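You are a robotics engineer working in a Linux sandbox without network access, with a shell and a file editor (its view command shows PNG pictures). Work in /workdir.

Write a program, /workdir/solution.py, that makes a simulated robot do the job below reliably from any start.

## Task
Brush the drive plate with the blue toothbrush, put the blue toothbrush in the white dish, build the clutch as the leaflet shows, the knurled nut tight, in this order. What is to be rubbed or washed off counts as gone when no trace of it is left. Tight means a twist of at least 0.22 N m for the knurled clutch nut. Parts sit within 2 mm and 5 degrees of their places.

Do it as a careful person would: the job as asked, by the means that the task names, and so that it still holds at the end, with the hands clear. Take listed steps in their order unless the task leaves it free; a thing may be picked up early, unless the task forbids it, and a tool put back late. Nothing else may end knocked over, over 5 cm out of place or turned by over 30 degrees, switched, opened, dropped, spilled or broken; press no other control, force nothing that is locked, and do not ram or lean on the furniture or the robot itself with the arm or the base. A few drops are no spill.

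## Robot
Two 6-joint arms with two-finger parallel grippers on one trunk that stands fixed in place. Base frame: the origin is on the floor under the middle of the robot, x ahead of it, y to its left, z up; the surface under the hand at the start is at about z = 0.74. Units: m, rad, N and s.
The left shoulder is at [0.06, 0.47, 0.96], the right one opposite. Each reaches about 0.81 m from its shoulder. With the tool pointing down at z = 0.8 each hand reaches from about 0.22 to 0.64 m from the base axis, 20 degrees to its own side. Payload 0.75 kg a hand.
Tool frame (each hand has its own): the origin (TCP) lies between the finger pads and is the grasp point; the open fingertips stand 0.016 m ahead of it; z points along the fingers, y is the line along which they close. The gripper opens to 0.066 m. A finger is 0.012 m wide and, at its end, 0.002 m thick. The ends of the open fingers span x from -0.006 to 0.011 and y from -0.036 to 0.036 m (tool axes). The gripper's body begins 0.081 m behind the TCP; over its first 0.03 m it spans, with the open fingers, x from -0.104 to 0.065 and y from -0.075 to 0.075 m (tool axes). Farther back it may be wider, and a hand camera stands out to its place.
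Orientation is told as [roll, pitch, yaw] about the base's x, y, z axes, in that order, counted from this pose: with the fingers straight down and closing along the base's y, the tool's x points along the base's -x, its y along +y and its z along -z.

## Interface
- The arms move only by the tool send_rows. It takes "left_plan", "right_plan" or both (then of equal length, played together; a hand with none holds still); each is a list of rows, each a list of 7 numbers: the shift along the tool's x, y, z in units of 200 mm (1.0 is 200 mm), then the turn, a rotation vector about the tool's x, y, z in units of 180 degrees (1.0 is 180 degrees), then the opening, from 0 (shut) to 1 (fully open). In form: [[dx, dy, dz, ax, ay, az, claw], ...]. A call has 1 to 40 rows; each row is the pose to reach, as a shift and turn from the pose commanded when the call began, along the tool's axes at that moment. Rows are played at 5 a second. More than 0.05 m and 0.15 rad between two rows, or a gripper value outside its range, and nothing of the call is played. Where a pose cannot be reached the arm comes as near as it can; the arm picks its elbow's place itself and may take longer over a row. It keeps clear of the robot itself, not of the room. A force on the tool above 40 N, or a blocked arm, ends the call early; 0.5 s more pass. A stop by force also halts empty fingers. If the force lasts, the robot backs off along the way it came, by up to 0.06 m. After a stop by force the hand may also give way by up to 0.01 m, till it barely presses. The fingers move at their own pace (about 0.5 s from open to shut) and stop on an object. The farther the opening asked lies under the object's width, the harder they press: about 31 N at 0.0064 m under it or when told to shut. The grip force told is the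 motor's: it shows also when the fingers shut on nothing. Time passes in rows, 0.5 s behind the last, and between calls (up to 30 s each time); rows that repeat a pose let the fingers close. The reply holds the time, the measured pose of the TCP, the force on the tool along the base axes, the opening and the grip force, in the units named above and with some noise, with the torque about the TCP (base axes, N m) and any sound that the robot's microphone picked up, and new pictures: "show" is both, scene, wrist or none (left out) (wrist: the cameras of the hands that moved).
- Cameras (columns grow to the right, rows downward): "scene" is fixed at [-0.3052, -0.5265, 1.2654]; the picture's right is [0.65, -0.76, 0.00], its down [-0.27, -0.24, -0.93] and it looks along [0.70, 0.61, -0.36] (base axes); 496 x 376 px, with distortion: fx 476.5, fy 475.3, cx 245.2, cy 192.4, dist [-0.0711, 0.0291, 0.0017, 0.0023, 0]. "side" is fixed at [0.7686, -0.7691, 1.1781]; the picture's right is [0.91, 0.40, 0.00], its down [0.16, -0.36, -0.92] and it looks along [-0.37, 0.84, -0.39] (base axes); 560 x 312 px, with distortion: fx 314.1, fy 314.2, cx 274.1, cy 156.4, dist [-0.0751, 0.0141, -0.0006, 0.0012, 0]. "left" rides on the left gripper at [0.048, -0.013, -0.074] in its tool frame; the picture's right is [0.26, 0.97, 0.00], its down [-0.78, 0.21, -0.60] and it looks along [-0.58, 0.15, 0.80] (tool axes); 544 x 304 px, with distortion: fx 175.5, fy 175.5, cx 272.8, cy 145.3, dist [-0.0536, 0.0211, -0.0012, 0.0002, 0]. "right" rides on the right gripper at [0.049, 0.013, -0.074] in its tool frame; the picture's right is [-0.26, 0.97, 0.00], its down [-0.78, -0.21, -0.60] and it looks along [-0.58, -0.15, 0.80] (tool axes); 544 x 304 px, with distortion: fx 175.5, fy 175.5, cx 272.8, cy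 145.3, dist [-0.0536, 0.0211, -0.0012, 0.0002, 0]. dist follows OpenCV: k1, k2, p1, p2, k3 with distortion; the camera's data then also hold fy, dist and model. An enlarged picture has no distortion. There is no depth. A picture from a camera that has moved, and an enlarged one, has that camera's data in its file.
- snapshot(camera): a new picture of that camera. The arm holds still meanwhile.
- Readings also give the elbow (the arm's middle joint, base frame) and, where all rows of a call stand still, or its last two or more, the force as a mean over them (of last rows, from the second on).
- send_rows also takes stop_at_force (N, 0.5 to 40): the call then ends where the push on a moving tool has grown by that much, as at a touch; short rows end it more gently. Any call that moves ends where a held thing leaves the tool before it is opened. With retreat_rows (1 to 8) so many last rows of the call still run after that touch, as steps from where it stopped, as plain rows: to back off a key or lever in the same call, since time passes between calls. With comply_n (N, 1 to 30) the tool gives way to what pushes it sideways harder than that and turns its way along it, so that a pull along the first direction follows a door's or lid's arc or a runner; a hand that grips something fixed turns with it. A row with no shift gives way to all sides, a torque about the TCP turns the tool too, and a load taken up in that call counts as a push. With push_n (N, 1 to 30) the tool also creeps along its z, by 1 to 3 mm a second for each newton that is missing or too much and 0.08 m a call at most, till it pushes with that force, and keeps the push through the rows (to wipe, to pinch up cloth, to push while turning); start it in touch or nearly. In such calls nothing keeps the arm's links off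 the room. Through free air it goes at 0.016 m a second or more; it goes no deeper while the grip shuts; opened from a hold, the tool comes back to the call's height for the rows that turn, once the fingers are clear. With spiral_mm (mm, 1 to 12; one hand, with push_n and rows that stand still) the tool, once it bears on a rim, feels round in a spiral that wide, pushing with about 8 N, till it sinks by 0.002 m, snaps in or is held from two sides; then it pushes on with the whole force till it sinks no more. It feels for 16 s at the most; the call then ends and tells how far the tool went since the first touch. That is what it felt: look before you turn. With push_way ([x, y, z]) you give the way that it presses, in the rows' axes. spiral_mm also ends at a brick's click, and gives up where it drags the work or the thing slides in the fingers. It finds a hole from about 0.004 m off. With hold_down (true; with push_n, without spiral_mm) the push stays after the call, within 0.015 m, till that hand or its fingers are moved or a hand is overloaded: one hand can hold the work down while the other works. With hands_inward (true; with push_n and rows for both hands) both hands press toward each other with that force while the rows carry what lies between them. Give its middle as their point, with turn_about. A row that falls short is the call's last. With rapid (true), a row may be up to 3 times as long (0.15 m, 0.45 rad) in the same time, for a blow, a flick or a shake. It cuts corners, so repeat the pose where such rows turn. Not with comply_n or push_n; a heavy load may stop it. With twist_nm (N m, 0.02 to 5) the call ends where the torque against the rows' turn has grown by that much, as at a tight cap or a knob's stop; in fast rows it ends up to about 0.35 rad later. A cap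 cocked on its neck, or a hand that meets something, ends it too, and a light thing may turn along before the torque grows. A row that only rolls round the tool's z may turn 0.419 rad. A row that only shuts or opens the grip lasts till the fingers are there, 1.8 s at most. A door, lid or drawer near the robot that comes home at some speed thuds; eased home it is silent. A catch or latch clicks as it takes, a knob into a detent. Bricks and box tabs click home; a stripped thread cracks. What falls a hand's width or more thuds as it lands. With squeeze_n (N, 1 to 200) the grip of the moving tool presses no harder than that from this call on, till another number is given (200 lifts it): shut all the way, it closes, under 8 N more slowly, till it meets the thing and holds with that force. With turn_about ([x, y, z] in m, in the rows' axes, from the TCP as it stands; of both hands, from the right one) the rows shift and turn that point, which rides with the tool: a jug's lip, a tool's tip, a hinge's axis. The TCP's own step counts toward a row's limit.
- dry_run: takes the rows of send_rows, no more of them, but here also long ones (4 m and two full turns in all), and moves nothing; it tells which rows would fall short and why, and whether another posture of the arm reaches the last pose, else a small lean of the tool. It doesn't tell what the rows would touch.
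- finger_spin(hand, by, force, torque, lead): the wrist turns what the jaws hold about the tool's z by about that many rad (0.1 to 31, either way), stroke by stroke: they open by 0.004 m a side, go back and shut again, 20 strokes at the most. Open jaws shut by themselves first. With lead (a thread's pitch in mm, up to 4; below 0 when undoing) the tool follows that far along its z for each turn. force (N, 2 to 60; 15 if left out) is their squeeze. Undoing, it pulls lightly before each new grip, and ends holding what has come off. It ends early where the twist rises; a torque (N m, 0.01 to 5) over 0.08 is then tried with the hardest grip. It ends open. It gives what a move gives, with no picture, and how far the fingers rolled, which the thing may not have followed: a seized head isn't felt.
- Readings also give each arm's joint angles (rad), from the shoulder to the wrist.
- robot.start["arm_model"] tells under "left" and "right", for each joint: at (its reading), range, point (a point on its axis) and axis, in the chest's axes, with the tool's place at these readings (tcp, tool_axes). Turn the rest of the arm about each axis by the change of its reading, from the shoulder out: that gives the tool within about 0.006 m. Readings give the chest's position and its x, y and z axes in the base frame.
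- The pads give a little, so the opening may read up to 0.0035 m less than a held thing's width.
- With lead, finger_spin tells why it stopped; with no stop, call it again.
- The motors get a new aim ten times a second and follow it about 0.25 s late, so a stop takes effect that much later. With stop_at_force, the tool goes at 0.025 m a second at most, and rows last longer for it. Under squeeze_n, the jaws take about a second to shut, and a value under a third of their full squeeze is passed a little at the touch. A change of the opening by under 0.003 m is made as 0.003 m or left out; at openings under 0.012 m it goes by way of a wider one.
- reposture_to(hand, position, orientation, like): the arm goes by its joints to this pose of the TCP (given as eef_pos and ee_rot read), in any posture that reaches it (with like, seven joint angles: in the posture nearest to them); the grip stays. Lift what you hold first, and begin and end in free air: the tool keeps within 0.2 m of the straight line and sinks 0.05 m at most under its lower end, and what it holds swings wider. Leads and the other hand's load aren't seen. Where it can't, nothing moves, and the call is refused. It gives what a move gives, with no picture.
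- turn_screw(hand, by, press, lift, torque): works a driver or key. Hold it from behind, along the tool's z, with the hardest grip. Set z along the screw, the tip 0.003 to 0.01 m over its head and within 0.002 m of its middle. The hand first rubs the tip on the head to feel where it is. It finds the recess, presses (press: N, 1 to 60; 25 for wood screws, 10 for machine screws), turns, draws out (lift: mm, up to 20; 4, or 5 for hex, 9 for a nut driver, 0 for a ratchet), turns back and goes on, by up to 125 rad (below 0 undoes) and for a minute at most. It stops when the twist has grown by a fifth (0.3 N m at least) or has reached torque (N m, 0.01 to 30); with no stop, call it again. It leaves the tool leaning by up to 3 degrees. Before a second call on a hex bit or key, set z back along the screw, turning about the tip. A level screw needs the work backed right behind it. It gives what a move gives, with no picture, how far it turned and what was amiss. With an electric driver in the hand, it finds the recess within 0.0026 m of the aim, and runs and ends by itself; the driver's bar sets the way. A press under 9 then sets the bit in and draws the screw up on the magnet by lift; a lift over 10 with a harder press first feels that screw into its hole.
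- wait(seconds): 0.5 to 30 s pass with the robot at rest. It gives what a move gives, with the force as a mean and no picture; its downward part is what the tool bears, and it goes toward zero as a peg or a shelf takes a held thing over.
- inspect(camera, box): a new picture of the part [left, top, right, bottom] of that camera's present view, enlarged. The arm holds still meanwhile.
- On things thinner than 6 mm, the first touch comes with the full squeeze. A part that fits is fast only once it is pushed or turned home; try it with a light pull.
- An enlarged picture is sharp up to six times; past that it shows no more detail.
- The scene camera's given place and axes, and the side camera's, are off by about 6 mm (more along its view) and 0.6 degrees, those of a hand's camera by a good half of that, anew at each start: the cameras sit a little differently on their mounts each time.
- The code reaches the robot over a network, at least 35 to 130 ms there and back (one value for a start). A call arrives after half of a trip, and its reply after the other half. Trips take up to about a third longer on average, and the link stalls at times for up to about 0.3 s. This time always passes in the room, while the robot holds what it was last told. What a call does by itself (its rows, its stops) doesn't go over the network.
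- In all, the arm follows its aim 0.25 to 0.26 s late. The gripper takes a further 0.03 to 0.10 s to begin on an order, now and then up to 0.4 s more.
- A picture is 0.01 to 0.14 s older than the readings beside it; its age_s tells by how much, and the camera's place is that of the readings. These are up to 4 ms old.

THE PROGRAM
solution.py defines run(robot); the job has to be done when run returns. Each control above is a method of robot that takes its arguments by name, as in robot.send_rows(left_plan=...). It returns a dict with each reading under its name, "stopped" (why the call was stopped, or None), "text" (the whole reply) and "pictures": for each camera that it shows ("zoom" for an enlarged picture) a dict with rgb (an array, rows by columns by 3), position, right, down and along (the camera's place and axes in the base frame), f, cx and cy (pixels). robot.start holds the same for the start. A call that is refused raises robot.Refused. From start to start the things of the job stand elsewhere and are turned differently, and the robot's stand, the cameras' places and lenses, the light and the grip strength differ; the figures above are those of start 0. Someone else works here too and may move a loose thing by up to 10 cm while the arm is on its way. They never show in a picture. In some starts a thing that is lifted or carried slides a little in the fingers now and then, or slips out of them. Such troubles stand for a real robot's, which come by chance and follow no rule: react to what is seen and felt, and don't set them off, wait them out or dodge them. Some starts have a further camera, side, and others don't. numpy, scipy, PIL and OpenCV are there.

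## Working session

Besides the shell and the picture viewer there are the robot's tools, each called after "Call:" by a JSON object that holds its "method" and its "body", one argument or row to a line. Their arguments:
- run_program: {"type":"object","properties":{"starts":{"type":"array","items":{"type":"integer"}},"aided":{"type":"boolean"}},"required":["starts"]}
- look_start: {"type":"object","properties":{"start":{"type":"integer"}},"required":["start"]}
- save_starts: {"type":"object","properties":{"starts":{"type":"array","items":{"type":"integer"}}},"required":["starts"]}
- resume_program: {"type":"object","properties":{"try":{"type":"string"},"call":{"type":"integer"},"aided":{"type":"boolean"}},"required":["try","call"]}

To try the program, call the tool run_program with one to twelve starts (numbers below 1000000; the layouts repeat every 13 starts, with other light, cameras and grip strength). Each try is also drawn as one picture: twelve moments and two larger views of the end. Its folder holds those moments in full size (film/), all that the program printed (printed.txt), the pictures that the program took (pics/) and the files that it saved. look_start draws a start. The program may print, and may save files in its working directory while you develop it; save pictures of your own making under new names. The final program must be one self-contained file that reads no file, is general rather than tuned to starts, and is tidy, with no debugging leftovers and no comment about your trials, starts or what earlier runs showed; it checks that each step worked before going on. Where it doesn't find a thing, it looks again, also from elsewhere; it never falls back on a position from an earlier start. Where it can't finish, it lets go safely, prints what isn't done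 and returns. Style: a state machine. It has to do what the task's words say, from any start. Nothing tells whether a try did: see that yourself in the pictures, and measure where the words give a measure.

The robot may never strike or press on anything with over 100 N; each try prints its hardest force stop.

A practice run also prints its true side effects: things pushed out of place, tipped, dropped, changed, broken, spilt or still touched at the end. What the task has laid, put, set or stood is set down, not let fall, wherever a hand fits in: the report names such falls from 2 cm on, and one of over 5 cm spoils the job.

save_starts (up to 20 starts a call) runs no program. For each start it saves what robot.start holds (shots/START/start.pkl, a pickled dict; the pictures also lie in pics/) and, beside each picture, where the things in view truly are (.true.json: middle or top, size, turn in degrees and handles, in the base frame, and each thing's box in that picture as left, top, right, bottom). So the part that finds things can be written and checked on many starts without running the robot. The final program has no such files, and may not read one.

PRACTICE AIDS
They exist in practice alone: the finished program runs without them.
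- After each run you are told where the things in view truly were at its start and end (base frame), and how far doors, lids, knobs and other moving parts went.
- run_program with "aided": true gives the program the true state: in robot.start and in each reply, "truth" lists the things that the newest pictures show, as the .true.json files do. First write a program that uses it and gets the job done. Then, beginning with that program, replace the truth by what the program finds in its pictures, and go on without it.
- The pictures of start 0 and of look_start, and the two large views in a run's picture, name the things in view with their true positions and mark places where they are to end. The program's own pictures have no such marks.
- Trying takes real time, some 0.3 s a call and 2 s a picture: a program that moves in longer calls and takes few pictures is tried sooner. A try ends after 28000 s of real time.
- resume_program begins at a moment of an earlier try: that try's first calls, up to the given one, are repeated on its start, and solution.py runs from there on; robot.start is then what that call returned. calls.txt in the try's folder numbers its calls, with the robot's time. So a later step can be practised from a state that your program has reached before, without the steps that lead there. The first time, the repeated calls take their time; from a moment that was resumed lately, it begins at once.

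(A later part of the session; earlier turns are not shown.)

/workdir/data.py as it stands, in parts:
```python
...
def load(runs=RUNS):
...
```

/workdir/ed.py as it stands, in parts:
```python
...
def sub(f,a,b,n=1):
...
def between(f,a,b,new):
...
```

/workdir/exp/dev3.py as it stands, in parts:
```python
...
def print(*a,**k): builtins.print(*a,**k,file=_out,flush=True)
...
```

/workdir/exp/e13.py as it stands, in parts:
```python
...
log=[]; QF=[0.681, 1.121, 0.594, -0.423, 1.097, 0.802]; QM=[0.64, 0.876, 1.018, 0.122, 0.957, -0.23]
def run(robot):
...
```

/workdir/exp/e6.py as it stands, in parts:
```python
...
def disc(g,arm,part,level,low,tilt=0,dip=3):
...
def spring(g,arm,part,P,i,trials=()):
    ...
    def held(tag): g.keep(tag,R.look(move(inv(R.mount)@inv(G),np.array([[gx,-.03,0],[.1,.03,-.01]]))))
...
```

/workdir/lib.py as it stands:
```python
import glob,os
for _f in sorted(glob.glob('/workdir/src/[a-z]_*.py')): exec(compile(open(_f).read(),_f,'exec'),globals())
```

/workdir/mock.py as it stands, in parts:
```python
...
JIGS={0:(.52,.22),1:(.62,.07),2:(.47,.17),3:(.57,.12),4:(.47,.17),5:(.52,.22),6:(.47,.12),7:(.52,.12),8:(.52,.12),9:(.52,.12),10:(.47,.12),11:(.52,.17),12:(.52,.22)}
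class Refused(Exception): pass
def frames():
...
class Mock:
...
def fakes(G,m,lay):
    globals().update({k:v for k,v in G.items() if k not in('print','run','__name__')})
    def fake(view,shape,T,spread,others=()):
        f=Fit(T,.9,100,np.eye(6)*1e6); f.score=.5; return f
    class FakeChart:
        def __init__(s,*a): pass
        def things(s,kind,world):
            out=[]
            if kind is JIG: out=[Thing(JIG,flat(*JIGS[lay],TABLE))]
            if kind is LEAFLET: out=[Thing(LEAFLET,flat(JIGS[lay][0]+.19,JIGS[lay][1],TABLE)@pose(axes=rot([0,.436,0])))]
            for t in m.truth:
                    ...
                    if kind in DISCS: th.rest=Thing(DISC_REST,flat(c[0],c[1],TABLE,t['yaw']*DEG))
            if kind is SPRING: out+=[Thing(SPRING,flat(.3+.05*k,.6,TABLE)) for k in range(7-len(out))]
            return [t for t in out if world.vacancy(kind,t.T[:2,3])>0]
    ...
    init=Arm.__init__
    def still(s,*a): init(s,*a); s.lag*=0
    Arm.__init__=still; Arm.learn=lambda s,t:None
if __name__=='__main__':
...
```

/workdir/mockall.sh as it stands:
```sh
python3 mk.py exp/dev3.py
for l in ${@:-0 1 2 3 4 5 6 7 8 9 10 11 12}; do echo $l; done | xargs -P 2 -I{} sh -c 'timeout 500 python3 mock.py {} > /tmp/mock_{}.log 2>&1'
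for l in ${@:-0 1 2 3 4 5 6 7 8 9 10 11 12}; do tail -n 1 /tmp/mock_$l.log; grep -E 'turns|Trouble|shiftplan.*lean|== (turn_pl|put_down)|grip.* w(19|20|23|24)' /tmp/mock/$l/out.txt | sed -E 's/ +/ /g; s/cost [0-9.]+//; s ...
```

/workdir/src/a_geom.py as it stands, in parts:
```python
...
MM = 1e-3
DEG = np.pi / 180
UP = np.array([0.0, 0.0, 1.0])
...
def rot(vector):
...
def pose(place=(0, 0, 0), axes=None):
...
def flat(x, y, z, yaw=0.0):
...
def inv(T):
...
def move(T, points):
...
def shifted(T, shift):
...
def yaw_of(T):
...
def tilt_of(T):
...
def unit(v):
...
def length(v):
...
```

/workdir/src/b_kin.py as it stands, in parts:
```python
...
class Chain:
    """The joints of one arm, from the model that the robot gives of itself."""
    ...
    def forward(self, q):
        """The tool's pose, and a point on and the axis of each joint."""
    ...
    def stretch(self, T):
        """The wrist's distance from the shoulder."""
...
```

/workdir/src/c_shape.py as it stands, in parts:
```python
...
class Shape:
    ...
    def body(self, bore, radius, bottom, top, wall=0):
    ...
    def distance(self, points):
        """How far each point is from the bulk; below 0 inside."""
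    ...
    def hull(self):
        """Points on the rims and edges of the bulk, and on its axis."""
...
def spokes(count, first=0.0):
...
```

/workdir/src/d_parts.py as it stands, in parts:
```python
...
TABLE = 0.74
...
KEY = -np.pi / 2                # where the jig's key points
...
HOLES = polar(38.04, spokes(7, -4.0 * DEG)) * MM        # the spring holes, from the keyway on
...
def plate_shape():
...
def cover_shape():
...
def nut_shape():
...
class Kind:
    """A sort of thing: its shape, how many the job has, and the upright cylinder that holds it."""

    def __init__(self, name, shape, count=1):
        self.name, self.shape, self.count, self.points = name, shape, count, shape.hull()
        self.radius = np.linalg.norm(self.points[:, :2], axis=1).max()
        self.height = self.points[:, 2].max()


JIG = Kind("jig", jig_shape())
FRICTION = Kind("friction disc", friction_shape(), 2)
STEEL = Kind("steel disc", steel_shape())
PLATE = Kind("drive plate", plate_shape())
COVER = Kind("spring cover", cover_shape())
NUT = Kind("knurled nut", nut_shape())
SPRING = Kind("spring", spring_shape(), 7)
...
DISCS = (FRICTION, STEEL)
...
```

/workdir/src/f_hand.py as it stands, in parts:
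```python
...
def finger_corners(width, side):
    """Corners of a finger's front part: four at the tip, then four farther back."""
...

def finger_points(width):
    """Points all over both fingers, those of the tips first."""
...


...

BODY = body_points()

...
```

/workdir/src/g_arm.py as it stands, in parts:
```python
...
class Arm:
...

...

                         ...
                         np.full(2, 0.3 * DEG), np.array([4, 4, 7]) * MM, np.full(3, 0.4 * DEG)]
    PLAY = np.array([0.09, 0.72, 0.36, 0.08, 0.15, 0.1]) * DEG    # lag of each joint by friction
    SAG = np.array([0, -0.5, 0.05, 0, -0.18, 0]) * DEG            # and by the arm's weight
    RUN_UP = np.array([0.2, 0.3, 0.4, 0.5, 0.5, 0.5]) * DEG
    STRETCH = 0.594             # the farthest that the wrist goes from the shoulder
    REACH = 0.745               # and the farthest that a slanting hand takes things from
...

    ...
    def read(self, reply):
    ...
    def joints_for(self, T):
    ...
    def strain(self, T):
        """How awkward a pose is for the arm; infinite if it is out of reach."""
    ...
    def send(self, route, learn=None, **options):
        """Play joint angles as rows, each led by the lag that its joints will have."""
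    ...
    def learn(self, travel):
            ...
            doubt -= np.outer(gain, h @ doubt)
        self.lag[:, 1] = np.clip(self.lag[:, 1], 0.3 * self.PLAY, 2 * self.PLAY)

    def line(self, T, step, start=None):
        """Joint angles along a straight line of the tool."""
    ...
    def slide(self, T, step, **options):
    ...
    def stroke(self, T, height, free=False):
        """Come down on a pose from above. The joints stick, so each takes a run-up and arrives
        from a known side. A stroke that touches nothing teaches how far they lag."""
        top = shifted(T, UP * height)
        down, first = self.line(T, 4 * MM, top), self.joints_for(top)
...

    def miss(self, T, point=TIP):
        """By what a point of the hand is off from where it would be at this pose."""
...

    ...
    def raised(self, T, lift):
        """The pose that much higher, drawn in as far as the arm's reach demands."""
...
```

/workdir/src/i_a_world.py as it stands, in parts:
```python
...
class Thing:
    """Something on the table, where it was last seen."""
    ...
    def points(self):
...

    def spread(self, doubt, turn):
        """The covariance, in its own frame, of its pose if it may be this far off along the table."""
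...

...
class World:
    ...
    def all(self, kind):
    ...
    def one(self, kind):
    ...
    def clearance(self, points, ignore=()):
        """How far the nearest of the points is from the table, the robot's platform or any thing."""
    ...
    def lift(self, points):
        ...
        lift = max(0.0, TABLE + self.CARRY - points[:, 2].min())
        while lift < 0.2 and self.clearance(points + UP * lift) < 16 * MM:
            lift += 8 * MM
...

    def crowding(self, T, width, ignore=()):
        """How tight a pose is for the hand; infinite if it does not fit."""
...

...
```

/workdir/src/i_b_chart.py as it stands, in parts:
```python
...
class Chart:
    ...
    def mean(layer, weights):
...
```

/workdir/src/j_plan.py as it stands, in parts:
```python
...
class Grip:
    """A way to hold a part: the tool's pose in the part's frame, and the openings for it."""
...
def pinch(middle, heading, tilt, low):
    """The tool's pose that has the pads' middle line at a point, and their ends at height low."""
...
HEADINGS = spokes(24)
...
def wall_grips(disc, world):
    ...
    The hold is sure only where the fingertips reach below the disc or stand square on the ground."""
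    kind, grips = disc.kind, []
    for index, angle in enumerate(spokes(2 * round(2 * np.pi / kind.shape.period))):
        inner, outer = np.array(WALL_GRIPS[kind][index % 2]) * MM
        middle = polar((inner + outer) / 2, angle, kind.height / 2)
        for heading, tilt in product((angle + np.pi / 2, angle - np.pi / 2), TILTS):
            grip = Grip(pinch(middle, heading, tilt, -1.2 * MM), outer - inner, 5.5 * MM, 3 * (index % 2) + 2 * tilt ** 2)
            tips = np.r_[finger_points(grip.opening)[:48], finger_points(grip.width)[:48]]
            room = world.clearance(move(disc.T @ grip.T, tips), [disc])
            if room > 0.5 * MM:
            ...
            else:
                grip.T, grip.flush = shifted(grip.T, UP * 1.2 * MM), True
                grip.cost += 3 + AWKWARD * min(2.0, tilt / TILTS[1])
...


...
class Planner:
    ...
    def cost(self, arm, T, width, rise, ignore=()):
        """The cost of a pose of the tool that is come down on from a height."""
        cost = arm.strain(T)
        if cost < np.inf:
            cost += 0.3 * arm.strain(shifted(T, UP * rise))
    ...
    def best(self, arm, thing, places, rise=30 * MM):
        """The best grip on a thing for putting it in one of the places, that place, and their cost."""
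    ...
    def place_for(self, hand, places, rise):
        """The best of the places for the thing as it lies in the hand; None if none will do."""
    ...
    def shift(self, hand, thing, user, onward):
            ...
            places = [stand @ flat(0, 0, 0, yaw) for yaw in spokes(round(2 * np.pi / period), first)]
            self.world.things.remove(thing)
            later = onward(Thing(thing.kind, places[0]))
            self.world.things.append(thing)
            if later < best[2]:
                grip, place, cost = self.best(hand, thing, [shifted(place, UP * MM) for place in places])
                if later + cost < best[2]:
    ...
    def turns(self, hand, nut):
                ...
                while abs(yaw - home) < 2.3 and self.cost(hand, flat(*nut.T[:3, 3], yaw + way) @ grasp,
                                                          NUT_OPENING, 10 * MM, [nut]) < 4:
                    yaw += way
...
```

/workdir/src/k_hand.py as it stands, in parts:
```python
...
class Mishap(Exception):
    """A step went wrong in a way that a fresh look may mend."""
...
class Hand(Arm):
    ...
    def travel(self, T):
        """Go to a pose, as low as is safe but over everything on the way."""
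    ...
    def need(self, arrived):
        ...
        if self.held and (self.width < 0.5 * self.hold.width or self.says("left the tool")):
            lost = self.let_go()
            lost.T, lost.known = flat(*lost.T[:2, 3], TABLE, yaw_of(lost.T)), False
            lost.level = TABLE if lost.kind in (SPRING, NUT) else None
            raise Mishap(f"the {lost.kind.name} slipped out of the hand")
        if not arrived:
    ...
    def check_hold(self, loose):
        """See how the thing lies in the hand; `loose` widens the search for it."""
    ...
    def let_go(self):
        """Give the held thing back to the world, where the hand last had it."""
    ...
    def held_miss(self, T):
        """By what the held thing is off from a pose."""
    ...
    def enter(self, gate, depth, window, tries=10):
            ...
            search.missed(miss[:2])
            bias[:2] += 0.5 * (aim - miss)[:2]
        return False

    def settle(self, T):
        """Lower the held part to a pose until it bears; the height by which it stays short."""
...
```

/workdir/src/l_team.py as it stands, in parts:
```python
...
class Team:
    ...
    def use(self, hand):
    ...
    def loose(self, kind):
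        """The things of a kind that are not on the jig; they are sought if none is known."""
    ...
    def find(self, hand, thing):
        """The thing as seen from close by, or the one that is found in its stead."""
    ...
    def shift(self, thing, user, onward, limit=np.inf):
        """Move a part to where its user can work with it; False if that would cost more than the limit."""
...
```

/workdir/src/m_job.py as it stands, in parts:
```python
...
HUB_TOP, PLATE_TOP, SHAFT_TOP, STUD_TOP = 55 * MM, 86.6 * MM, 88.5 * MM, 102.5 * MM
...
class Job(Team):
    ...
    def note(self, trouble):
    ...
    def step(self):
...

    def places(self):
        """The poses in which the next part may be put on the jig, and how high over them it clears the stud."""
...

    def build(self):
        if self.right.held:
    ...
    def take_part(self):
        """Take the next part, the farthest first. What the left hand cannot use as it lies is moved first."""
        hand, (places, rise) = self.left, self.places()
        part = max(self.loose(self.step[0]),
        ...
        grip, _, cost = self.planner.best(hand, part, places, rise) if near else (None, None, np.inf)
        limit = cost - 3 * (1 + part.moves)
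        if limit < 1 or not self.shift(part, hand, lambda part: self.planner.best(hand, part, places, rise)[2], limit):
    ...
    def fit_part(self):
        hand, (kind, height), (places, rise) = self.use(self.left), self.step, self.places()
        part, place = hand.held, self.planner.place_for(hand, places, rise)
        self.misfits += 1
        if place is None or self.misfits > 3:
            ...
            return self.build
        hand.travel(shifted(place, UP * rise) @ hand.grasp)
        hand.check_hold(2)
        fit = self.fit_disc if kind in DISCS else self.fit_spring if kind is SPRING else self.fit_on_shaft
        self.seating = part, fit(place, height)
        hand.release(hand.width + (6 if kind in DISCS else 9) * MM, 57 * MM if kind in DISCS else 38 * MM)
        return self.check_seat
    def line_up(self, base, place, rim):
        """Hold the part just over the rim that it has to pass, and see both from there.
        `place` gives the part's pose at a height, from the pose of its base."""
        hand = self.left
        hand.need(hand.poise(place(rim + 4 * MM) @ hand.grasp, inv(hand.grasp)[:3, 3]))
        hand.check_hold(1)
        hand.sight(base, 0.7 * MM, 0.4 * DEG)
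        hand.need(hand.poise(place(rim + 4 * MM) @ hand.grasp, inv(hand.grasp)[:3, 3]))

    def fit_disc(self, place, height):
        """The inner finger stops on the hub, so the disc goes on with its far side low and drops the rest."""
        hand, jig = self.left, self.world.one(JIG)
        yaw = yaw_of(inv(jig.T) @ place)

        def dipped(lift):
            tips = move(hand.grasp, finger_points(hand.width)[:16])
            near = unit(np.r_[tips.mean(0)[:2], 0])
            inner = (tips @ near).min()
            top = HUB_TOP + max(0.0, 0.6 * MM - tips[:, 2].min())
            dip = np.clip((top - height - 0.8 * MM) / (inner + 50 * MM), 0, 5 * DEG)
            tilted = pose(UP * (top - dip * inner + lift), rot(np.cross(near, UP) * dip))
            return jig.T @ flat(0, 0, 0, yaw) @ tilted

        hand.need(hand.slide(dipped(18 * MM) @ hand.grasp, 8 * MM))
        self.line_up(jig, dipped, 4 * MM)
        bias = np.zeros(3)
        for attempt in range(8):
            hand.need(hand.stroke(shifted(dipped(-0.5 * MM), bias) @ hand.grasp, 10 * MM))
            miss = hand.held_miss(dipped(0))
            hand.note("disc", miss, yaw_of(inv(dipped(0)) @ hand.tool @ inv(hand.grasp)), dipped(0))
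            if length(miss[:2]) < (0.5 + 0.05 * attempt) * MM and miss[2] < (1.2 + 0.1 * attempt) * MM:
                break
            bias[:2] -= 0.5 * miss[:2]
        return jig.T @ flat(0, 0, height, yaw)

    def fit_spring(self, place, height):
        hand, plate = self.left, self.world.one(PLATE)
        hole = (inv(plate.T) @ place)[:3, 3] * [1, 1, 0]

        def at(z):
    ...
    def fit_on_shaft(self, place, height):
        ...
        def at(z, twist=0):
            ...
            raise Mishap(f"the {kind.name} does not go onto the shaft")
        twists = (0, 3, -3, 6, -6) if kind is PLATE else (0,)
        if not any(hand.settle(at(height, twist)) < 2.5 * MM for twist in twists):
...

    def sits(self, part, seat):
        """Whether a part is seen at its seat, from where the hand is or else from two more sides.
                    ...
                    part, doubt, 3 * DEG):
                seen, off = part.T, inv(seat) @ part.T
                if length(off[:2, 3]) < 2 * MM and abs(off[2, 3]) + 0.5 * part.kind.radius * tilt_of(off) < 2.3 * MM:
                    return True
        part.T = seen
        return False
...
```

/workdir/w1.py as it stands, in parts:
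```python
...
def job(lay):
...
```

```bash
cd /workdir && cat > z4.py <<'E'
import pickle,sys,numpy as np
from lib import *
np.set_printoptions(precision=2,suppress=True,linewidth=190)
for r in sys.argv[1:]:
    D=pickle.load(open(f'runs/{r}/log.pkl','rb')); M=[m for m in D['moves'] if m['hand']=='left']
    ch=Chain(D['start']['arm_model']['left'],np.array(D['start']['chest position']).round(2))
    last=None
    for m in M:
        if m['t']<700 or m['learn'] is None: continue
        need=(m['lag'][:,0]+m['lag'][:,1]*m['side']+m['route'][-1]-m['q'])/DEG
        dz=(ch.forward(m['q'])[0]-ch.forward(m['route'][-1])[0])[:3,3]*1e3
        if m['held']!='spring' and (m['held'] or m['by']!='view') and (m['held'] in('drive plate','spring cover','knurled nut') or m['by'] in('poise',)):
            if (m['held'],m['by'])!=last: print(r[-2:],'%4.0f'%m['t'],'%-6s'%(m['held'] or '')[:12],m['by'][:6],'side',m['side'][[1,2,4]].round().astype(int),'need',need[[1,2,4]],'miss',dz.round(0))
            last=(m['held'],m['by'])
        elif m['held']=='spring': last=(None,'poise')
E
python3 z4.py 026_start24 026_start33 024_start104 | cut -c1-110
```

```text
24  806        poise side [ 1  1 -1] need [ 0.01  0.59 -0.58] miss [ 1. -1.  2.]
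24  822 friction dis poise side [ 1  1 -1] need [-0.03  0.67 -0.72] miss [1. 1. 2.]
24  983        poise side [ 1  1 -1] need [-0.1   0.57 -0.53] miss [-1.  0. -1.]
24 1008 steel disc poise side [ 1  1 -1] need [ 0.06  0.34 -0.42] miss [-1. -1.  4.]
24 1054        poise side [ 1  1 -1] need [-0.45  0.53 -0.63] miss [ 0. -1. -0.]
24 1069 friction dis poise side [ 1  1 -1] need [-0.16  0.7  -0.73] miss [ 1. -0.  5.]
24 1094        poise side [ 1  1 -1] need [ 0.02  0.67 -0.68] miss [ 0. -1.  2.]
24 1106 drive plate fit_pa side [ 1  1 -1] need [-1.62  0.24 -0.13] miss [ -2.   1. -17.]
24 1110 drive plate poise side [ 1  1 -1] need [-1.36  1.38 -1.16] miss [ 1. -1.  5.]
24 1146        poise side [ 1  1 -1] need [-0.18  0.59 -0.73] miss [ 1. -2.  6.]
24 1498 spring cover fit_pa side [ 1  1 -1] need [-0.44  0.91 -0.58] miss [ 0.  1. -4.]
24 1502 spring cover poise side [ 1  1 -1] need [-0.39  1.04 -0.8 ] miss [-0. -0.  1.]
24 1532        poise side [ 1  1 -1] need [ 0.07  0.53 -0.32] miss [ 1. -2.  1.]
24 1546 knurled nut fit_pa side [ 1  1 -1] need [-0.41  0.87 -0.7 ] miss [ 1.  1. -2.]
24 1550 knurled nut poise side [ 1  1 -1] need [-0.42  0.74 -0.58] miss [-1. -1. -1.]
24 1574        poise side [ 1  1 -1] need [-0.64  1.04 -0.82] miss [ 0. -0.  4.]
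33  702 friction dis poise side [ 1  1 -1] need [-0.19  0.42 -0.34] miss [-2. -1. -2.]
33  861        poise side [ 1  1 -1] need [-0.23  0.73 -0.79] miss [-2.  1. -3.]
33  879 steel disc poise side [ 1  1 -1] need [ 0.1   0.79 -0.78] miss [-0.  0.  5.]
33  935        poise side [ 1  1 -1] need [-0.07  1.16 -0.9 ] miss [0. 0. 2.]
33  953 steel disc poise side [ 1  1 -1] need [-0.08  0.94 -0.75] miss [-1. -1. -0.]
33  991        poise side [ 1  1 -1] need [-0.03  0.34 -0.33] miss [-1. -1. -1.]
33 1012 friction dis poise side [ 1  1 -1] need [ 0.04  0.57 -0.43] miss [ 1.  2. -1.]
33 1044        poise side [ 1  1 -1] need [-0.16  0.98 -0.68] miss [ 2. -2.  7.]
33 1061 drive plate fit_pa side [ 1  1 -1] need [-0.96  1.21 -1.02] miss [-2. -1. -7.]
33 1065 drive plate poise side [ 1  1 -1] need [-1.26  0.94 -0.68] miss [-1. -0. -5.]
33 1108        poise side [ 1  1 -1] need [ 0.01  0.93 -0.74] miss [ 2. -1. 10.]
33 1497 spring cover fit_pa side [ 1  1 -1] need [ 0.09  0.72 -0.78] miss [ 1.  3. -2.]
33 1500 spring cover poise side [ 1  1 -1] need [-0.12  1.03 -0.95] miss [ 0. -1. -1.]
33 1527        poise side [ 1 -1 -1] need [-0.13  0.3  -0.68] miss [-1.  1. -4.]
33 1548 knurled nut fit_pa side [ 1  1 -1] need [-0.01  0.47 -0.33] miss [-2. -2. -0.]
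33 1552 knurled nut poise side [ 1  1 -1] need [ 0.22  0.37 -0.26] miss [0. 1. 1.]
33 1578        poise side [ 1  1 -1] need [-0.6   2.14 -1.43] miss [1. 0. 2.]
04  966        poise side [ 1  1 -1] need [ 0.16  0.25 -0.07] miss [ 0. -0.  0.]
04  982 friction dis poise side [ 1  1 -1] need [ 0.31  0.33 -0.18] miss [-1. -1.  0.]
04 1012        poise side [ 1 -1 -1] need [-0.3   0.54 -0.83] miss [ 1.  0. -0.]
04 1036 steel disc poise side [ 1  1 -1] need [-0.18  1.13 -0.8 ] miss [-0. -0.  1.]
04 1083        poise side [ 1  1 -1] need [ 0.02  0.86 -0.96] miss [-0. -0. -0.]
04 1116 steel disc poise side [ 1  1 -1] need [-0.06  0.99 -0.91] miss [ 0. -0.  1.]
04 1140        poise side [ 1  1 -1] need [ 0.08  0.17 -0.51] miss [ 1. -2.  1.]
04 1196 friction dis poise side [ 1  1 -1] need [ 0.11  0.47 -0.34] miss [2. 3. 0.]
04 1228        poise side [ 1  1 -1] need [-0.28  0.01 -0.17] miss [3. 1. 2.]
04 1245 drive plate fit_pa side [ 1  1 -1] need [-0.72 -0.09 -0.1 ] miss [-2. -2. -4.]
04 1248 drive plate poise side [ 1  1 -1] need [-0.29  0.19 -0.18] miss [ 1. -1.  5.]
04 1280        poise side [ 1 -1 -1] need [-0.06 -0.08 -0.45] miss [ 2. -2. 11.]
04 1658 spring cover fit_pa side [ 1  1 -1] need [ 0.21 -0.25  0.36] miss [-3. -1. -5.]
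04 1661 spring cover poise side [ 1  1 -1] need [0.19 0.1  0.03] miss [1. 1. 1.]
04 1691        poise side [ 1  1 -1] need [0.2  0.08 0.19] miss [1. 0. 0.]
04 1704 knurled nut fit_pa side [ 1  1 -1] need [ 0.37 -0.53  0.4 ] miss [-4. -4. -2.]
04 1708 knurled nut poise side [ 1  1 -1] need [ 0.26 -0.02  0.07] miss [1. 0. 1.]
04 1740        poise side [ 1  1 -1] need [ 0.31  0.24 -0.29] miss [ 0. -1.  3.]
```

```bash
cd /workdir && cat > e1.py <<'E'
from ed import *
# ---- hand model
between('f_hand.py','def finger_points(','BODY = body_points()','''def finger_points(width, back=75 * MM):
    """Points all over both fingers, as far as that from their ends."""
    corners = np.array([finger_corners(width, side) for side in (1, -1)]).reshape(2, 2, 4, 3)
    edges = np.roll(corners, -1, 2) - corners
    rings = np.concatenate([corners, corners + edges / 2] + [(corners + edges * t)[:, :, ::2] for t in (0.25, 0.75)], 2)
    tip, taper = rings[:, 0].reshape(-1, 3), (rings[:, 1] - rings[:, 0]).reshape(-1, 3) / (37.5 * MM)
    levels = np.r_[0:61:4, 75] * MM
    return np.vstack([tip + taper * np.minimum(z, [60 * MM, 60 * MM, z]) for z in levels[levels <= back]])


def body_points():
    """Points on the gripper's body. It is a cross: the fingers' rail, and a camera to either side of it."""
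    rail = product(((-33, -97), (-22, -75), (0, -75), (22, -75), (33, -97)), np.linspace(-75, 75, 15))
    cameras = product([(x, -81) for x in range(-104, -30, 10)]
                      + [(-104, -111), (35, -78), (45, -74), (55, -71), (63, -75), (66, -83), (66, -111)],
                      np.linspace(-25, 25, 6))
    return np.array([(x, y, z) for (x, z), y in [*rail, *cameras]]) * MM


''')
# ---- arm
sub('g_arm.py','''np.array([0.09, 0.72, 0.36, 0.08, 0.15, 0.1]) * DEG    # lag''','''np.array([0.07, 0.85, 0.3, 0.1, 0.15, 0.1]) * DEG      # lag''')
sub('g_arm.py','''np.array([0, -0.5, 0.05, 0, -0.18, 0]) * DEG            # and''','''np.array([0, -0.7, 0.1, 0, -0.2, 0]) * DEG              # and''')
sub('g_arm.py','RUN_UP = np.array([0.2, 0.3,','RUN_UP = np.array([0.35, 0.3,')
sub('g_arm.py','''        self.lag[:, 1] = np.clip(self.lag[:, 1], 0.3 * self.PLAY, 2 * self.PLAY)
''','''        play = np.clip(self.lag[:, 1], self.PLAY - 0.1 * DEG, 1.5 * self.PLAY)
        self.lag = np.c_[self.lag[:, 0] + (self.lag[:, 1] - play) * self.side, play]

    def burden(self, weight):
        """Allow for the shoulder's sag under a weight that is taken up or, below 0, put off."""
        self.lag[1, 0] -= weight * self.GIVE
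        self.lag_doubt[1, 0, 0] += (0.5 * weight * self.GIVE) ** 2
''')
sub('g_arm.py','''    STRETCH = 0.594 ''','''    GIVE = 0.32 * DEG           # of the shoulder, for each newton in the hand
    STRETCH = 0.594 ''')
between('g_arm.py','        top = shifted(T, UP * height)','    def miss(','''        heights = np.r_[np.linspace(height, 2.5 * MM, 1 + int(height / (4 * MM))), 1 * MM, 0, 0]
        down = [self.joints_for(shifted(T, UP * z)) for z in heights]
        start = down[0] - np.where(down[-1] >= down[0], 1, -1) * self.RUN_UP
        route = self.line(shifted(T, UP * height), 8 * MM)[:-1] + [start, start] + down
        return self.send(route, learn=0.1 if free else None)

''')
# ---- kinds
sub('d_parts.py','''how many the job has, and the upright cylinder that holds it."""

    def __init__(self, name, shape, count=1):
        self.name, self.shape, self.count, self.points = name, shape, count, shape.hull()
''','''how many the job has, its weight, and the upright cylinder that holds it."""

    def __init__(self, name, shape, count=1, weight=0.0):
        self.name, self.shape, self.count, self.weight = name, shape, count, weight
        self.points = shape.hull()
''')
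sub('d_parts.py','plate_shape())','plate_shape(), weight=3.0)')
sub('d_parts.py','cover_shape())','cover_shape(), weight=0.9)')
sub('d_parts.py','nut_shape())','nut_shape(), weight=0.6)')
# ---- world
sub('i_a_world.py','< 16 * MM:','< 20 * MM:')
sub('i_a_world.py','''    def crowding(self''','''    def drop(self, thing):
        """Let a thing fall straight down, on whatever is under its rim."""
        thing.T, thing.known = flat(*thing.T[:3, 3], yaw_of(thing.T)), False
        rim = thing.kind.points[np.any(thing.kind.points[:, :2], 1)]
        while (room := self.clearance(move(thing.T, rim), [thing])) > 2 * MM:
            thing.T = shifted(thing.T, -UP * room)
        if thing.kind in (SPRING, NUT) and thing.T[2, 3] < TABLE + 3 * MM:
            thing.T[2, 3] = thing.level = TABLE

    def crowding(self''')
# ---- grips
sub('j_plan.py','''            grip = Grip(pinch(middle, heading, tilt, -1.2 * MM), outer - inner, 5.5 * MM, 3 * (index % 2) + 2 * tilt ** 2)
            tips = np.r_[finger_points(grip.opening)[:48], finger_points(grip.width)[:48]]
''','''            grip = Grip(pinch(middle, heading, tilt, -below), outer - inner, 5.5 * MM, 3 * (index % 2) + 2 * tilt ** 2)
            tips = np.r_[finger_points(grip.opening, 12 * MM), finger_points(grip.width, 12 * MM)]
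''')
sub('j_plan.py','''    kind, grips = disc.kind, []
''','''    kind, grips = disc.kind, []
    below = max(1.2 * MM, 4 * MM - kind.height)
''')
sub('j_plan.py','shifted(grip.T, UP * 1.2 * MM), True','shifted(grip.T, UP * below), True')
sub('j_plan.py','''        """The cost of a pose of the tool that is come down on from a height."""
        cost = arm.strain(T)
''','''        """The cost of a pose of the tool that is come down on from a height. A stretched arm lands less surely."""
        cost = arm.strain(T) + max(0.0, (arm.chain.stretch(T) - 0.545) / 0.025) ** 2
''')
sub('j_plan.py','[nut]) < 4:','[nut]) < 6:')
# ---- hand
between('k_hand.py','            lost = self.let_go()','            raise Mishap(f"the {lost','''            lost = self.let_go()
            self.world.drop(lost)
''')
sub('k_hand.py','''        self.world.things.remove(thing)
        self.need(self.slide(self.raised(T, 35''','''        self.world.things.remove(thing)
        self.burden(thing.kind.weight)
        self.need(self.slide(self.raised(T, 35''')
sub('k_hand.py','''        self.world.things.append(thing)
        return thing''','''        self.world.things.append(thing)
        self.burden(-thing.kind.weight)
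        return thing''')
sub('k_hand.py','''            bias[:2] += 0.5 * (aim - miss)[:2]
''','''            bias[:2] = np.clip(bias + 0.5 * (aim - miss), -1.5 * MM, 1.5 * MM)[:2]
''')
# ---- job
between('m_job.py','    def places(self):','    def build(self):','''    def seats(self):
        """The poses in which the next part may sit on the jig."""
        (kind, height), jig = self.step, self.world.one(JIG).T
        if kind is SPRING:
            standing = [spring.T[:3, 3] for spring in self.world.all(SPRING) if spring.fitted]
            return [flat(*hole[:2], jig[2, 3] + height, yaw) for hole in move(self.world.one(PLATE).T, HOLES)
                    for yaw in HEADINGS if all(length(hole - other) > 15 * MM for other in standing)]
        yaws = spokes(round(2 * np.pi / kind.shape.period), KEY) if kind.shape.period else HEADINGS
        return [jig @ flat(0, 0, height, yaw) for yaw in yaws]

    def round_shaft(self, part):
        """Whether a disc hangs round the jig's shaft."""
        x, y, z = part.T[:3, 3] - self.world.one(JIG).T[:3, 3]
        return part.kind in DISCS and np.hypot(x, y) < 24 * MM and z < STUD_TOP

    def places(self, part):
        """The poses in which the part may be let go on the jig, and how high over them it is brought there."""
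        places, height = self.seats(), self.step[1]
        if part.kind in DISCS:
            places, height = [shifted(seat, UP * (HUB_TOP + 2 * MM - height)) for seat in places], HUB_TOP + 2 * MM
        if self.round_shaft(part):
            return [place for place in places if abs(yaw_of(inv(place) @ part.T)) < 65 * DEG], 25 * MM
        return places, 20 * MM if part.kind is SPRING else STUD_TOP + 11 * MM - height

''')
between('m_job.py','        hand, (places, rise) = self.left, self.places()','        limit = cost','''        hand = self.left
        part = max(self.loose(self.step[0]),
                   key=lambda part: (part.level is None) + length(part.middle - hand.chain.shoulder))
        near = length((part.middle - hand.chain.shoulder)[:2]) < hand.REACH
        part = self.find(hand if near else self.right, part)
        seats = [seat for seat in self.seats() if part.sits_in(seat)]
        if seats:
            self.seating = part, min(seats, key=lambda seat: abs(yaw_of(inv(seat) @ part.T)))
            return self.check_seat
        places, rise = self.places(part)
        grip, _, cost = self.planner.best(hand, part, places, rise) if near else (None, None, np.inf)
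''')
between('m_job.py','        hand, (kind, height), (places, rise) = self.use(self.left)','        self.misfits += 1','''        hand, (kind, height), part = self.use(self.left), self.step, self.left.held
        part.T = hand.tool @ inv(hand.grasp)
        places, rise = self.places(part)
        place = self.planner.place_for(hand, places, rise)
''')
sub('m_job.py','''        hand.travel(shifted(place, UP * rise) @ hand.grasp)
        hand.check_hold(2)
''','''        if not self.round_shaft(part):
            hand.travel(shifted(place, UP * rise) @ hand.grasp)
            hand.check_hold(2)
''')
sub('m_job.py','(6 if kind in DISCS else 9)','(5 if kind in DISCS else 9)')
between('m_job.py','        """The inner finger stops on the hub','    def fit_spring','''        """The inner finger stops on the hub, so the disc goes on with its far side low and drops the rest."""
        hand, jig = self.left, self.world.one(JIG)
        yaw = yaw_of(inv(jig.T) @ place)

        def dipped(lift):
            """The disc's pose, dipped as far as its seat allows, and the stud behind the inner finger."""
            tips, fingers = (move(hand.grasp, finger_points(hand.width + 2 * MM, back)) for back in (0, 60 * MM))
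            near = unit(np.r_[tips.mean(0)[:2], 0])
            inner = (tips @ near).min()
            top = HUB_TOP + max(0.0, 0.6 * MM - tips[:, 2].min())
            for dip in np.linspace(np.clip((top - height - 0.8 * MM) / (inner + 50 * MM), 0, 5 * DEG), 0, 11):
                T = flat(0, 0, 0, yaw) @ pose(UP * (top - dip * inner), rot(np.cross(near, UP) * dip))
                if JIG.shape.distance(move(T, fingers) + UP * MM).min() > -1.2 * MM:
                    break
            return jig.T @ shifted(T, UP * lift)

        hand.need(hand.slide(dipped(18 * MM) @ hand.grasp, 8 * MM))
        self.line_up(jig, dipped, 5 * MM)
        bias = np.zeros(3)
        for leeway in np.linspace(0, 1, 8):
            hand.need(hand.stroke(shifted(dipped(-2.5 * MM), bias) @ hand.grasp, 11 * MM))
            miss = hand.held_miss(dipped(0))
            hand.note("disc", miss, yaw_of(inv(dipped(0)) @ hand.tool @ inv(hand.grasp)), dipped(0))
            if length(miss[:2]) < (0.6 + 0.6 * leeway) * MM and miss[2] < (0.8 + 1.5 * leeway) * MM:
                return jig.T @ flat(0, 0, height, yaw)
            bias[:2] = np.clip(bias - 0.4 * miss, -0.8 * MM, 0.8 * MM)[:2]
        raise Mishap(f"the {hand.held.kind.name} does not go onto the hub")

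''')
between('m_job.py','        twists = (0, 3','    def sits(','''        for twist in (0, 2, 0, -2, 4, -4) if kind is PLATE else (0, 0):
            if hand.settle(at(height, twist)) < 2.5 * MM:
                if twist:
                    hand.settle(at(height))
                return at(height)
        raise Mishap(f"the {kind.name} does not go home")

''')
sub('m_job.py','''                seen, off = part.T, inv(seat) @ part.T
                if length(off[:2, 3]) < 2 * MM and abs(off[2, 3]) + 0.5 * part.kind.radius * tilt_of(off) < 2.3 * MM:
                    return True
''','''                seen = part.T
                if part.sits_in(seat):
                    return True
''')
sub('i_a_world.py','''    def spread(self''','''    def sits_in(self, seat):
        off = inv(seat) @ self.T
        return length(off[:2, 3]) < 2 * MM and abs(off[2, 3]) + 0.5 * self.kind.radius * tilt_of(off) < 2.3 * MM

    def spread(self''')
s=open('mock.py').read()
if 'HIDDEN' not in s:
    s=s.replace("            if kind is SPRING: out+=","            if kind is SPRING: out+=[Thing(SPRING,flat(*p,TABLE)) for p in HIDDEN.get(lay,[]) if all(length(t.T[:2,3]-p)>.02 for t in out)]\n            if kind is SPRING: out+=").replace("class Refused","HIDDEN={3:[(.709,.148),(.648,.402),(.598,.463)]}\nclass Refused")
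    open('mock.py','w').write(s)
E
python3 e1.py && grep -n 'finger_points(' src/* | cut -c1-170 && time sh mockall.sh
```

```text
src/f_hand.py:16:def finger_points(width, back=75 * MM):
src/i_a_world.py:120:        fingers = self.clearance(move(T, finger_points(width)) + UP * 4 * MM, ignore)
src/j_plan.py:63:            tips = np.r_[finger_points(grip.opening, 12 * MM), finger_points(grip.width, 12 * MM)]
src/j_plan.py:172:        points = np.r_[finger_points(14 * MM), move(inv(grasp), BRUSH.points)]
src/k_hand.py:40:        points = np.r_[finger_points(max(self.width, self.claw * OPENING)), BODY]
src/k_hand.py:290:        low = max(0.0, -move(self.grasp, finger_points(self.width))[:, 2].min())
src/m_job.py:351:            tips, fingers = (move(hand.grasp, finger_points(hand.width + 2 * MM, back)) for back in (0, 60 * MM))
0 time 1230 calls 510 pics 115 Not done: build the clutch; tighten the nut.
  left t10 h 10 .543 w24 ;  left t40 h 29 .567 w23 ;  left t10 h -18 .436 w24 ;Trouble: the drive plate does not go onto the shaft.;== put_down t=927 cpu 9 ;Trouble: the drive plate does not go onto the shaft.;== put_down t=1113 cpu 10 ;Trouble: the drive plate does not go onto the shaft.;== put_down t=1198 cpu 11 ;
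0.3 3.5 0.5 0.7 0.1 0.0 
1 time 1383 calls 551 pics 127 Not done: build the clutch; tighten the nut.
 right spring c 2.9 ('(410,60) lean 0', 't35 h 34 .541') cpu 3;  left t40 h 16 .563 w24 ; right steel disc c 10.4 ('(404,-19) lean 4', 't36 h 50 .466') cpu 21; right steel disc c 10.4 ('(404,-19) lean 4', 't36 h 50 .466') cpu 20; right t40 h 16 .578 w23 ;  left t43 h 43 .525 w23 ;  left t35 h -43 .491 w24 ; left drive plate c 6.4 ('(530,390) lean 0', 't40 h-110 .537') cpu 22; right drive plate c 3.0 ('(410,-69) lean 0', 't 0 h 56 .533') cpu 10;Trouble: the drive plate does not go onto the shaft.;== put_down t=1118 cpu 100 ;Trouble: the drive plate does n
3.1 3.1 3.4 inf 2.7 2.8 2.8 
2 time 1269 calls 521 pics 119 Not done: build the clutch; tighten the nut.
 left spring c 1.3 ('(430,300) lean 0', 't18 h -80 .401') cpu 6;  left t10 h -19 .481 w24 ;  left t40 h 41 .564 w23 ;  left t10 h 8 .465 w24 ;Trouble: the drive plate does not go onto the shaft.;== put_down t=960 cpu 21 ;Trouble: the drive plate does not go onto the shaft.;== put_down t=1150 cpu 22 ;Trouble: the drive plate does not go onto the shaft.;== put_down t=1240 cpu 22 ;
0.3 3.2 0.3 0.1 0.2 0.1 
3 time 1370 calls 547 pics 127 Not done: build the clutch; tighten the nut.
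 left spring c 7.1 ('(450,200) lean 0', 't45 h 110 .543') cpu 4;  left t25 h -3 .537 w24 ; right steel disc c 7.4 ('(406,14) lean 4', 't48 h -69 .534') cpu 19; right t45 h -8 .568 w23 ;  left t28 h 41 .520 w23 ;  left t18 h 22 .540 w24 ; left drive plate c 2.8 ('(390,-20) lean 0', 't30 h -49 .531') cpu 14; right drive plate c 0.9 ('(390,-49) lean 0', 't10 h -37 .508') cpu 19; right drive plate c 0.9 ('(390,-49) lean 0', 't10 h -37 .508') cpu 20;Trouble: the drive plate does not go onto the shaft.;== put_down t=1107 cpu 110 ;Trouble: the drive plate does 
0.6 2.6 0.6 inf 0.6 0.8 0.8 
4 time 1205 calls 508 pics 115 Not done: build the clutch; tighten the nut.
  left t10 h -20 .458 w24 ; left steel disc c 7.2 ('(421,-52) lean 4', 't37 h -23 .544') cpu 30; right steel disc c 4.9 ('(440,5) lean 4', 't34 h 27 .535') cpu 28; left t45 h 41 .571 w23 ;  left t 0 h 3 .451 w24 ;Trouble: the drive plate does not go onto the shaft.;== put_down t=907 cpu 66 ;Trouble: the drive plate does not go onto the shaft.;== put_down t=1090 cpu 67 ;Trouble: the drive plate does not go onto the shaft.;== put_down t=1172 cpu 68 ;
0.3 4.2 0.5 0.4 0.1 0.0 
5 time 1331 calls 540 pics 121 Not done: build the clutch; tighten the nut.
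== turn_plate t=520 cpu 4 ; left drive plate c 3.5 ('(380,30) lean 0', 't 0 h -81 .545') cpu 5; left drive plate c 3.5 ('(380,30) lean 0', 't 0 h -81 .545') cpu 3;  left t10 h 17 .497 w24 ; left steel disc c 8.3 ('(477,27) lean 4', 't41 h -57 .527') cpu 35; left t40 h 10 .560 w23 ;  left t10 h -3 .474 w24 ;Trouble: the drive plate does not go onto the shaft.;== put_down t=1011 cpu 53 ;Trouble: the drive plate does not go onto the shaft.;== put_down t=1205 cpu 54 ;Trouble: the drive plate does not go onto the shaft.;== put_down t=1300 cpu 54 ;
0.3 6.1 0.3 0.0 0.9 0.9 
6 time 1190 calls 507 pics 115 Not done: build the clutch; tighten the nut.
  left t10 h 9 .452 w24 ; left steel disc c 8.1 ('(339,-100) lean 4', 't50 h 63 .560') cpu 28; right steel disc c 2.8 ('(433,-17) lean 4', 't14 h -32 .522') cpu 24; left t50 h 36 .573 w23 ;  left t10 h -23 .452 w24 ;Trouble: the drive plate does not go onto the shaft.;== put_down t=891 cpu 60 ;Trouble: the drive plate does not go onto the shaft.;== put_down t=1074 cpu 61 ;Trouble: the drive plate does not go onto the shaft.;== put_down t=1157 cpu 61 ;
0.3 5.1 0.4 0.3 0.1 0.0 
7 time 1265 calls 528 pics 121 Not done: build the clutch; tighten the nut.
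  left t10 h 24 .548 w24 ; right steel disc c 3.1 ('(345,44) lean 4', 't15 h 3 .538') cpu 30; right t18 h -27 .544 w23 ;  left t29 h -66 .507 w23 ;  left t10 h 20 .473 w24 ;Trouble: the drive plate does not go onto the shaft.;== put_down t=952 cpu 67 ;Trouble: the drive plate does not go onto the shaft.;== put_down t=1144 cpu 68 ;Trouble: the drive plate does not go onto the shaft.;== put_down t=1231 cpu 68 ;
0.3 2.8 0.3 1.6 0.7 0.2 
8 time 1275 calls 528 pics 121 Not done: build the clutch; tighten the nut.
  left t10 h 24 .536 w24 ; right steel disc c 5.2 ('(318,-111) lean 4', 't32 h 109 .516') cpu 22; right t35 h -45 .559 w23 ;  left t29 h 49 .555 w23 ;  left t10 h 2 .443 w24 ;Trouble: the drive plate does not go onto the shaft.;== put_down t=972 cpu 52 ;Trouble: the drive plate does not go onto the shaft.;== put_down t=1158 cpu 53 ;Trouble: the drive plate does not go onto the shaft.;== put_down t=1245 cpu 53 ;
0.3 2.8 0.4 1.4 0.2 0.2 
9 time 1304 calls 533 pics 123 Not done: build the clutch; tighten the nut.
  left t10 h 9 .550 w24 ; right steel disc c 3.8 ('(354,18) lean 4', 't22 h 20 .508') cpu 31; right steel disc c 3.8 ('(354,18) lean 4', 't22 h 20 .508') cpu 32; right t25 h -40 .555 w23 ;  left t28 h -51 .505 w23 ;  left t10 h 24 .537 w24 ; left drive plate c 1.5 ('(350,40) lean 0', 't25 h 101 .541') cpu 28; right drive plate c 0.4 ('(300,-29) lean 0', 't 0 h 43 .503') cpu 31; right drive plate c 0.4 ('(300,-29) lean 0', 't 0 h 43 .503') cpu 32;Trouble: the drive plate does not go onto the shaft.;== put_down t=1052 cpu 164 ;Trouble: the drive plate does
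0.3 2.7 0.3 inf 0.3 0.2 0.2 
10 time 1160 calls 498 pics 115 Not done: build the clutch; tighten the nut.
  left t10 h 33 .473 w24 ; left steel disc c 9.9 ('(412,-99) lean 4', 't47 h -20 .550') cpu 27; right steel disc c 6.9 ('(431,-29) lean 4', 't32 h -79 .538') cpu 22; left t50 h 22 .574 w23 ;  left t 0 h 23 .415 w24 ;Trouble: the drive plate does not go onto the shaft.;== put_down t=848 cpu 57 ;Trouble: the drive plate does not go onto the shaft.;== put_down t=1040 cpu 58 ;Trouble: the drive plate does not go onto the shaft.;== put_down t=1130 cpu 59 ;
0.3 5.9 0.6 0.3 0.5 0.2 
11 time 1319 calls 536 pics 121 Not done: build the clutch; tighten the nut.
  left t10 h 8 .501 w24 ; left steel disc c 28.1 ('(319,15) lean 4', 't47 h -74 .463') cpu 26; right steel disc c 4.6 ('(331,-31) lean 4', 't34 h 78 .528') cpu 25; right steel disc c 4.6 ('(331,-31) lean 4', 't34 h 78 .528') cpu 26; right t35 h -35 .556 w23 ;  left t22 h -46 .540 w23 ;  left t10 h -26 .486 w24 ;Trouble: the drive plate does not go onto the shaft.;== put_down t=1017 cpu 88 ;Trouble: the drive plate does not go onto the shaft.;== put_down t=1201 cpu 89 ;Trouble: the drive plate does not go onto the shaft.;== put_down t=1286 cpu 89 ;
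0.3 25.0 2.5 0.3 0.1 0.1 0.1 
12 time 1253 calls 523 pics 119 Not done: build the clutch; tighten the nut.
 left knurled nut c 1.3 ('(370,160) lean 0', 't18 h 75 .427') cpu 3;  left t10 h 4 .496 w24 ; left steel disc c 6.2 ('(449,-5) lean 4', 't31 h 48 .526') cpu 36; right steel disc c 5.1 ('(449,-5) lean 4', 't31 h -48 .511') cpu 24; left t45 h 58 .568 w23 ;  left t10 h 14 .492 w24 ;Trouble: the drive plate does not go onto the shaft.;== put_down t=952 cpu 76 ;Trouble: the drive plate does not go onto the shaft.;== put_down t=1135 cpu 77 ;Trouble: the drive plate does not go onto the shaft.;== put_down t=1219 cpu 78 ;
0.3 4.0 0.3 0.5 0.1 0.0 
real	8m38.026s
user	15m45.534s
sys	0m1.160s
```

```bash
cd /workdir && sed -i 's/Arm.__init__=still; Arm.learn=lambda s,t:None/Arm.__init__=still; Arm.learn=lambda s,t:None; Arm.burden=lambda s,w:None/' mock.py && cat > p1.py <<'E'
from w1 import *
import cProfile,pstats
j=job(int(sys.argv[1])); w=j.world; h=j.left
f=w.all(FRICTION)[0]; f.T=w.one(JIG).T@flat(0,0,45.8*MM); f.fitted=True
st=w.one(STEEL); places,rise=j.places(st)
def go():
    for hand in j.hands:
        t=time.process_time(); g,p,c=j.planner.shift(hand,st,h,lambda part:j.planner.best(h,part,places,rise)[2]); print(c,p is not None and p[:2,3]*1e3,time.process_time()-t)
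cProfile.run('go()','/tmp/prof'); pstats.Stats('/tmp/prof').sort_stats('cumtime').print_stats(18)
E
python3 p1.py 4 | cut -c1-140 | grep -v '^$'
```

```text
7.154177276506078 [421.4 -52.8] 46.654339557
4.879381635844606 [441.   5.] 42.260014338
Fri Dec 25 00:56:51 2026    /tmp/prof
         52392314 function calls (52391742 primitive calls) in 90.263 seconds
   Ordered by: cumulative time
   List reduced from 204 to 18 due to restriction <18>
   ncalls  tottime  percall  cumtime  percall filename:lineno(function)
        1    0.000    0.000   90.263   90.263 {built-in method builtins.exec}
        1    0.000    0.000   90.263   90.263 <string>:1(<module>)
        1    0.000    0.000   90.263   90.263 /workdir/p1.py:6(go)
        2    0.005    0.003   90.262   45.131 /workdir/src/j_plan.py:142(shift)
      167    0.201    0.001   89.477    0.536 /workdir/src/j_plan.py:112(best)
    70656   12.446    0.000   65.309    0.001 /workdir/src/i_a_world.py:92(clearance)
       88    0.006    0.000   59.150    0.672 /workdir/p1.py:8(<lambda>)
    46188    0.153    0.000   45.277    0.001 /workdir/src/j_plan.py:91(cost)
      169    0.001    0.000   44.455    0.263 /workdir/src/j_plan.py:35(grips_for)
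      169    0.443    0.003   44.455    0.263 /workdir/src/j_plan.py:53(wall_grips)
    18527    0.292    0.000   37.145    0.002 /workdir/src/i_a_world.py:118(crowding)
    36504    0.143    0.000   30.294    0.001 /workdir/src/j_plan.py:100(taking)
   249945    6.754    0.000   28.182    0.000 /workdir/src/c_shape.py:45(distance)
  2762410   18.159    0.000   18.159    0.000 {method 'reduce' of 'numpy.ufunc' objects}
    91535    4.412    0.000    9.912    0.000 /workdir/src/f_hand.py:16(finger_points)
```

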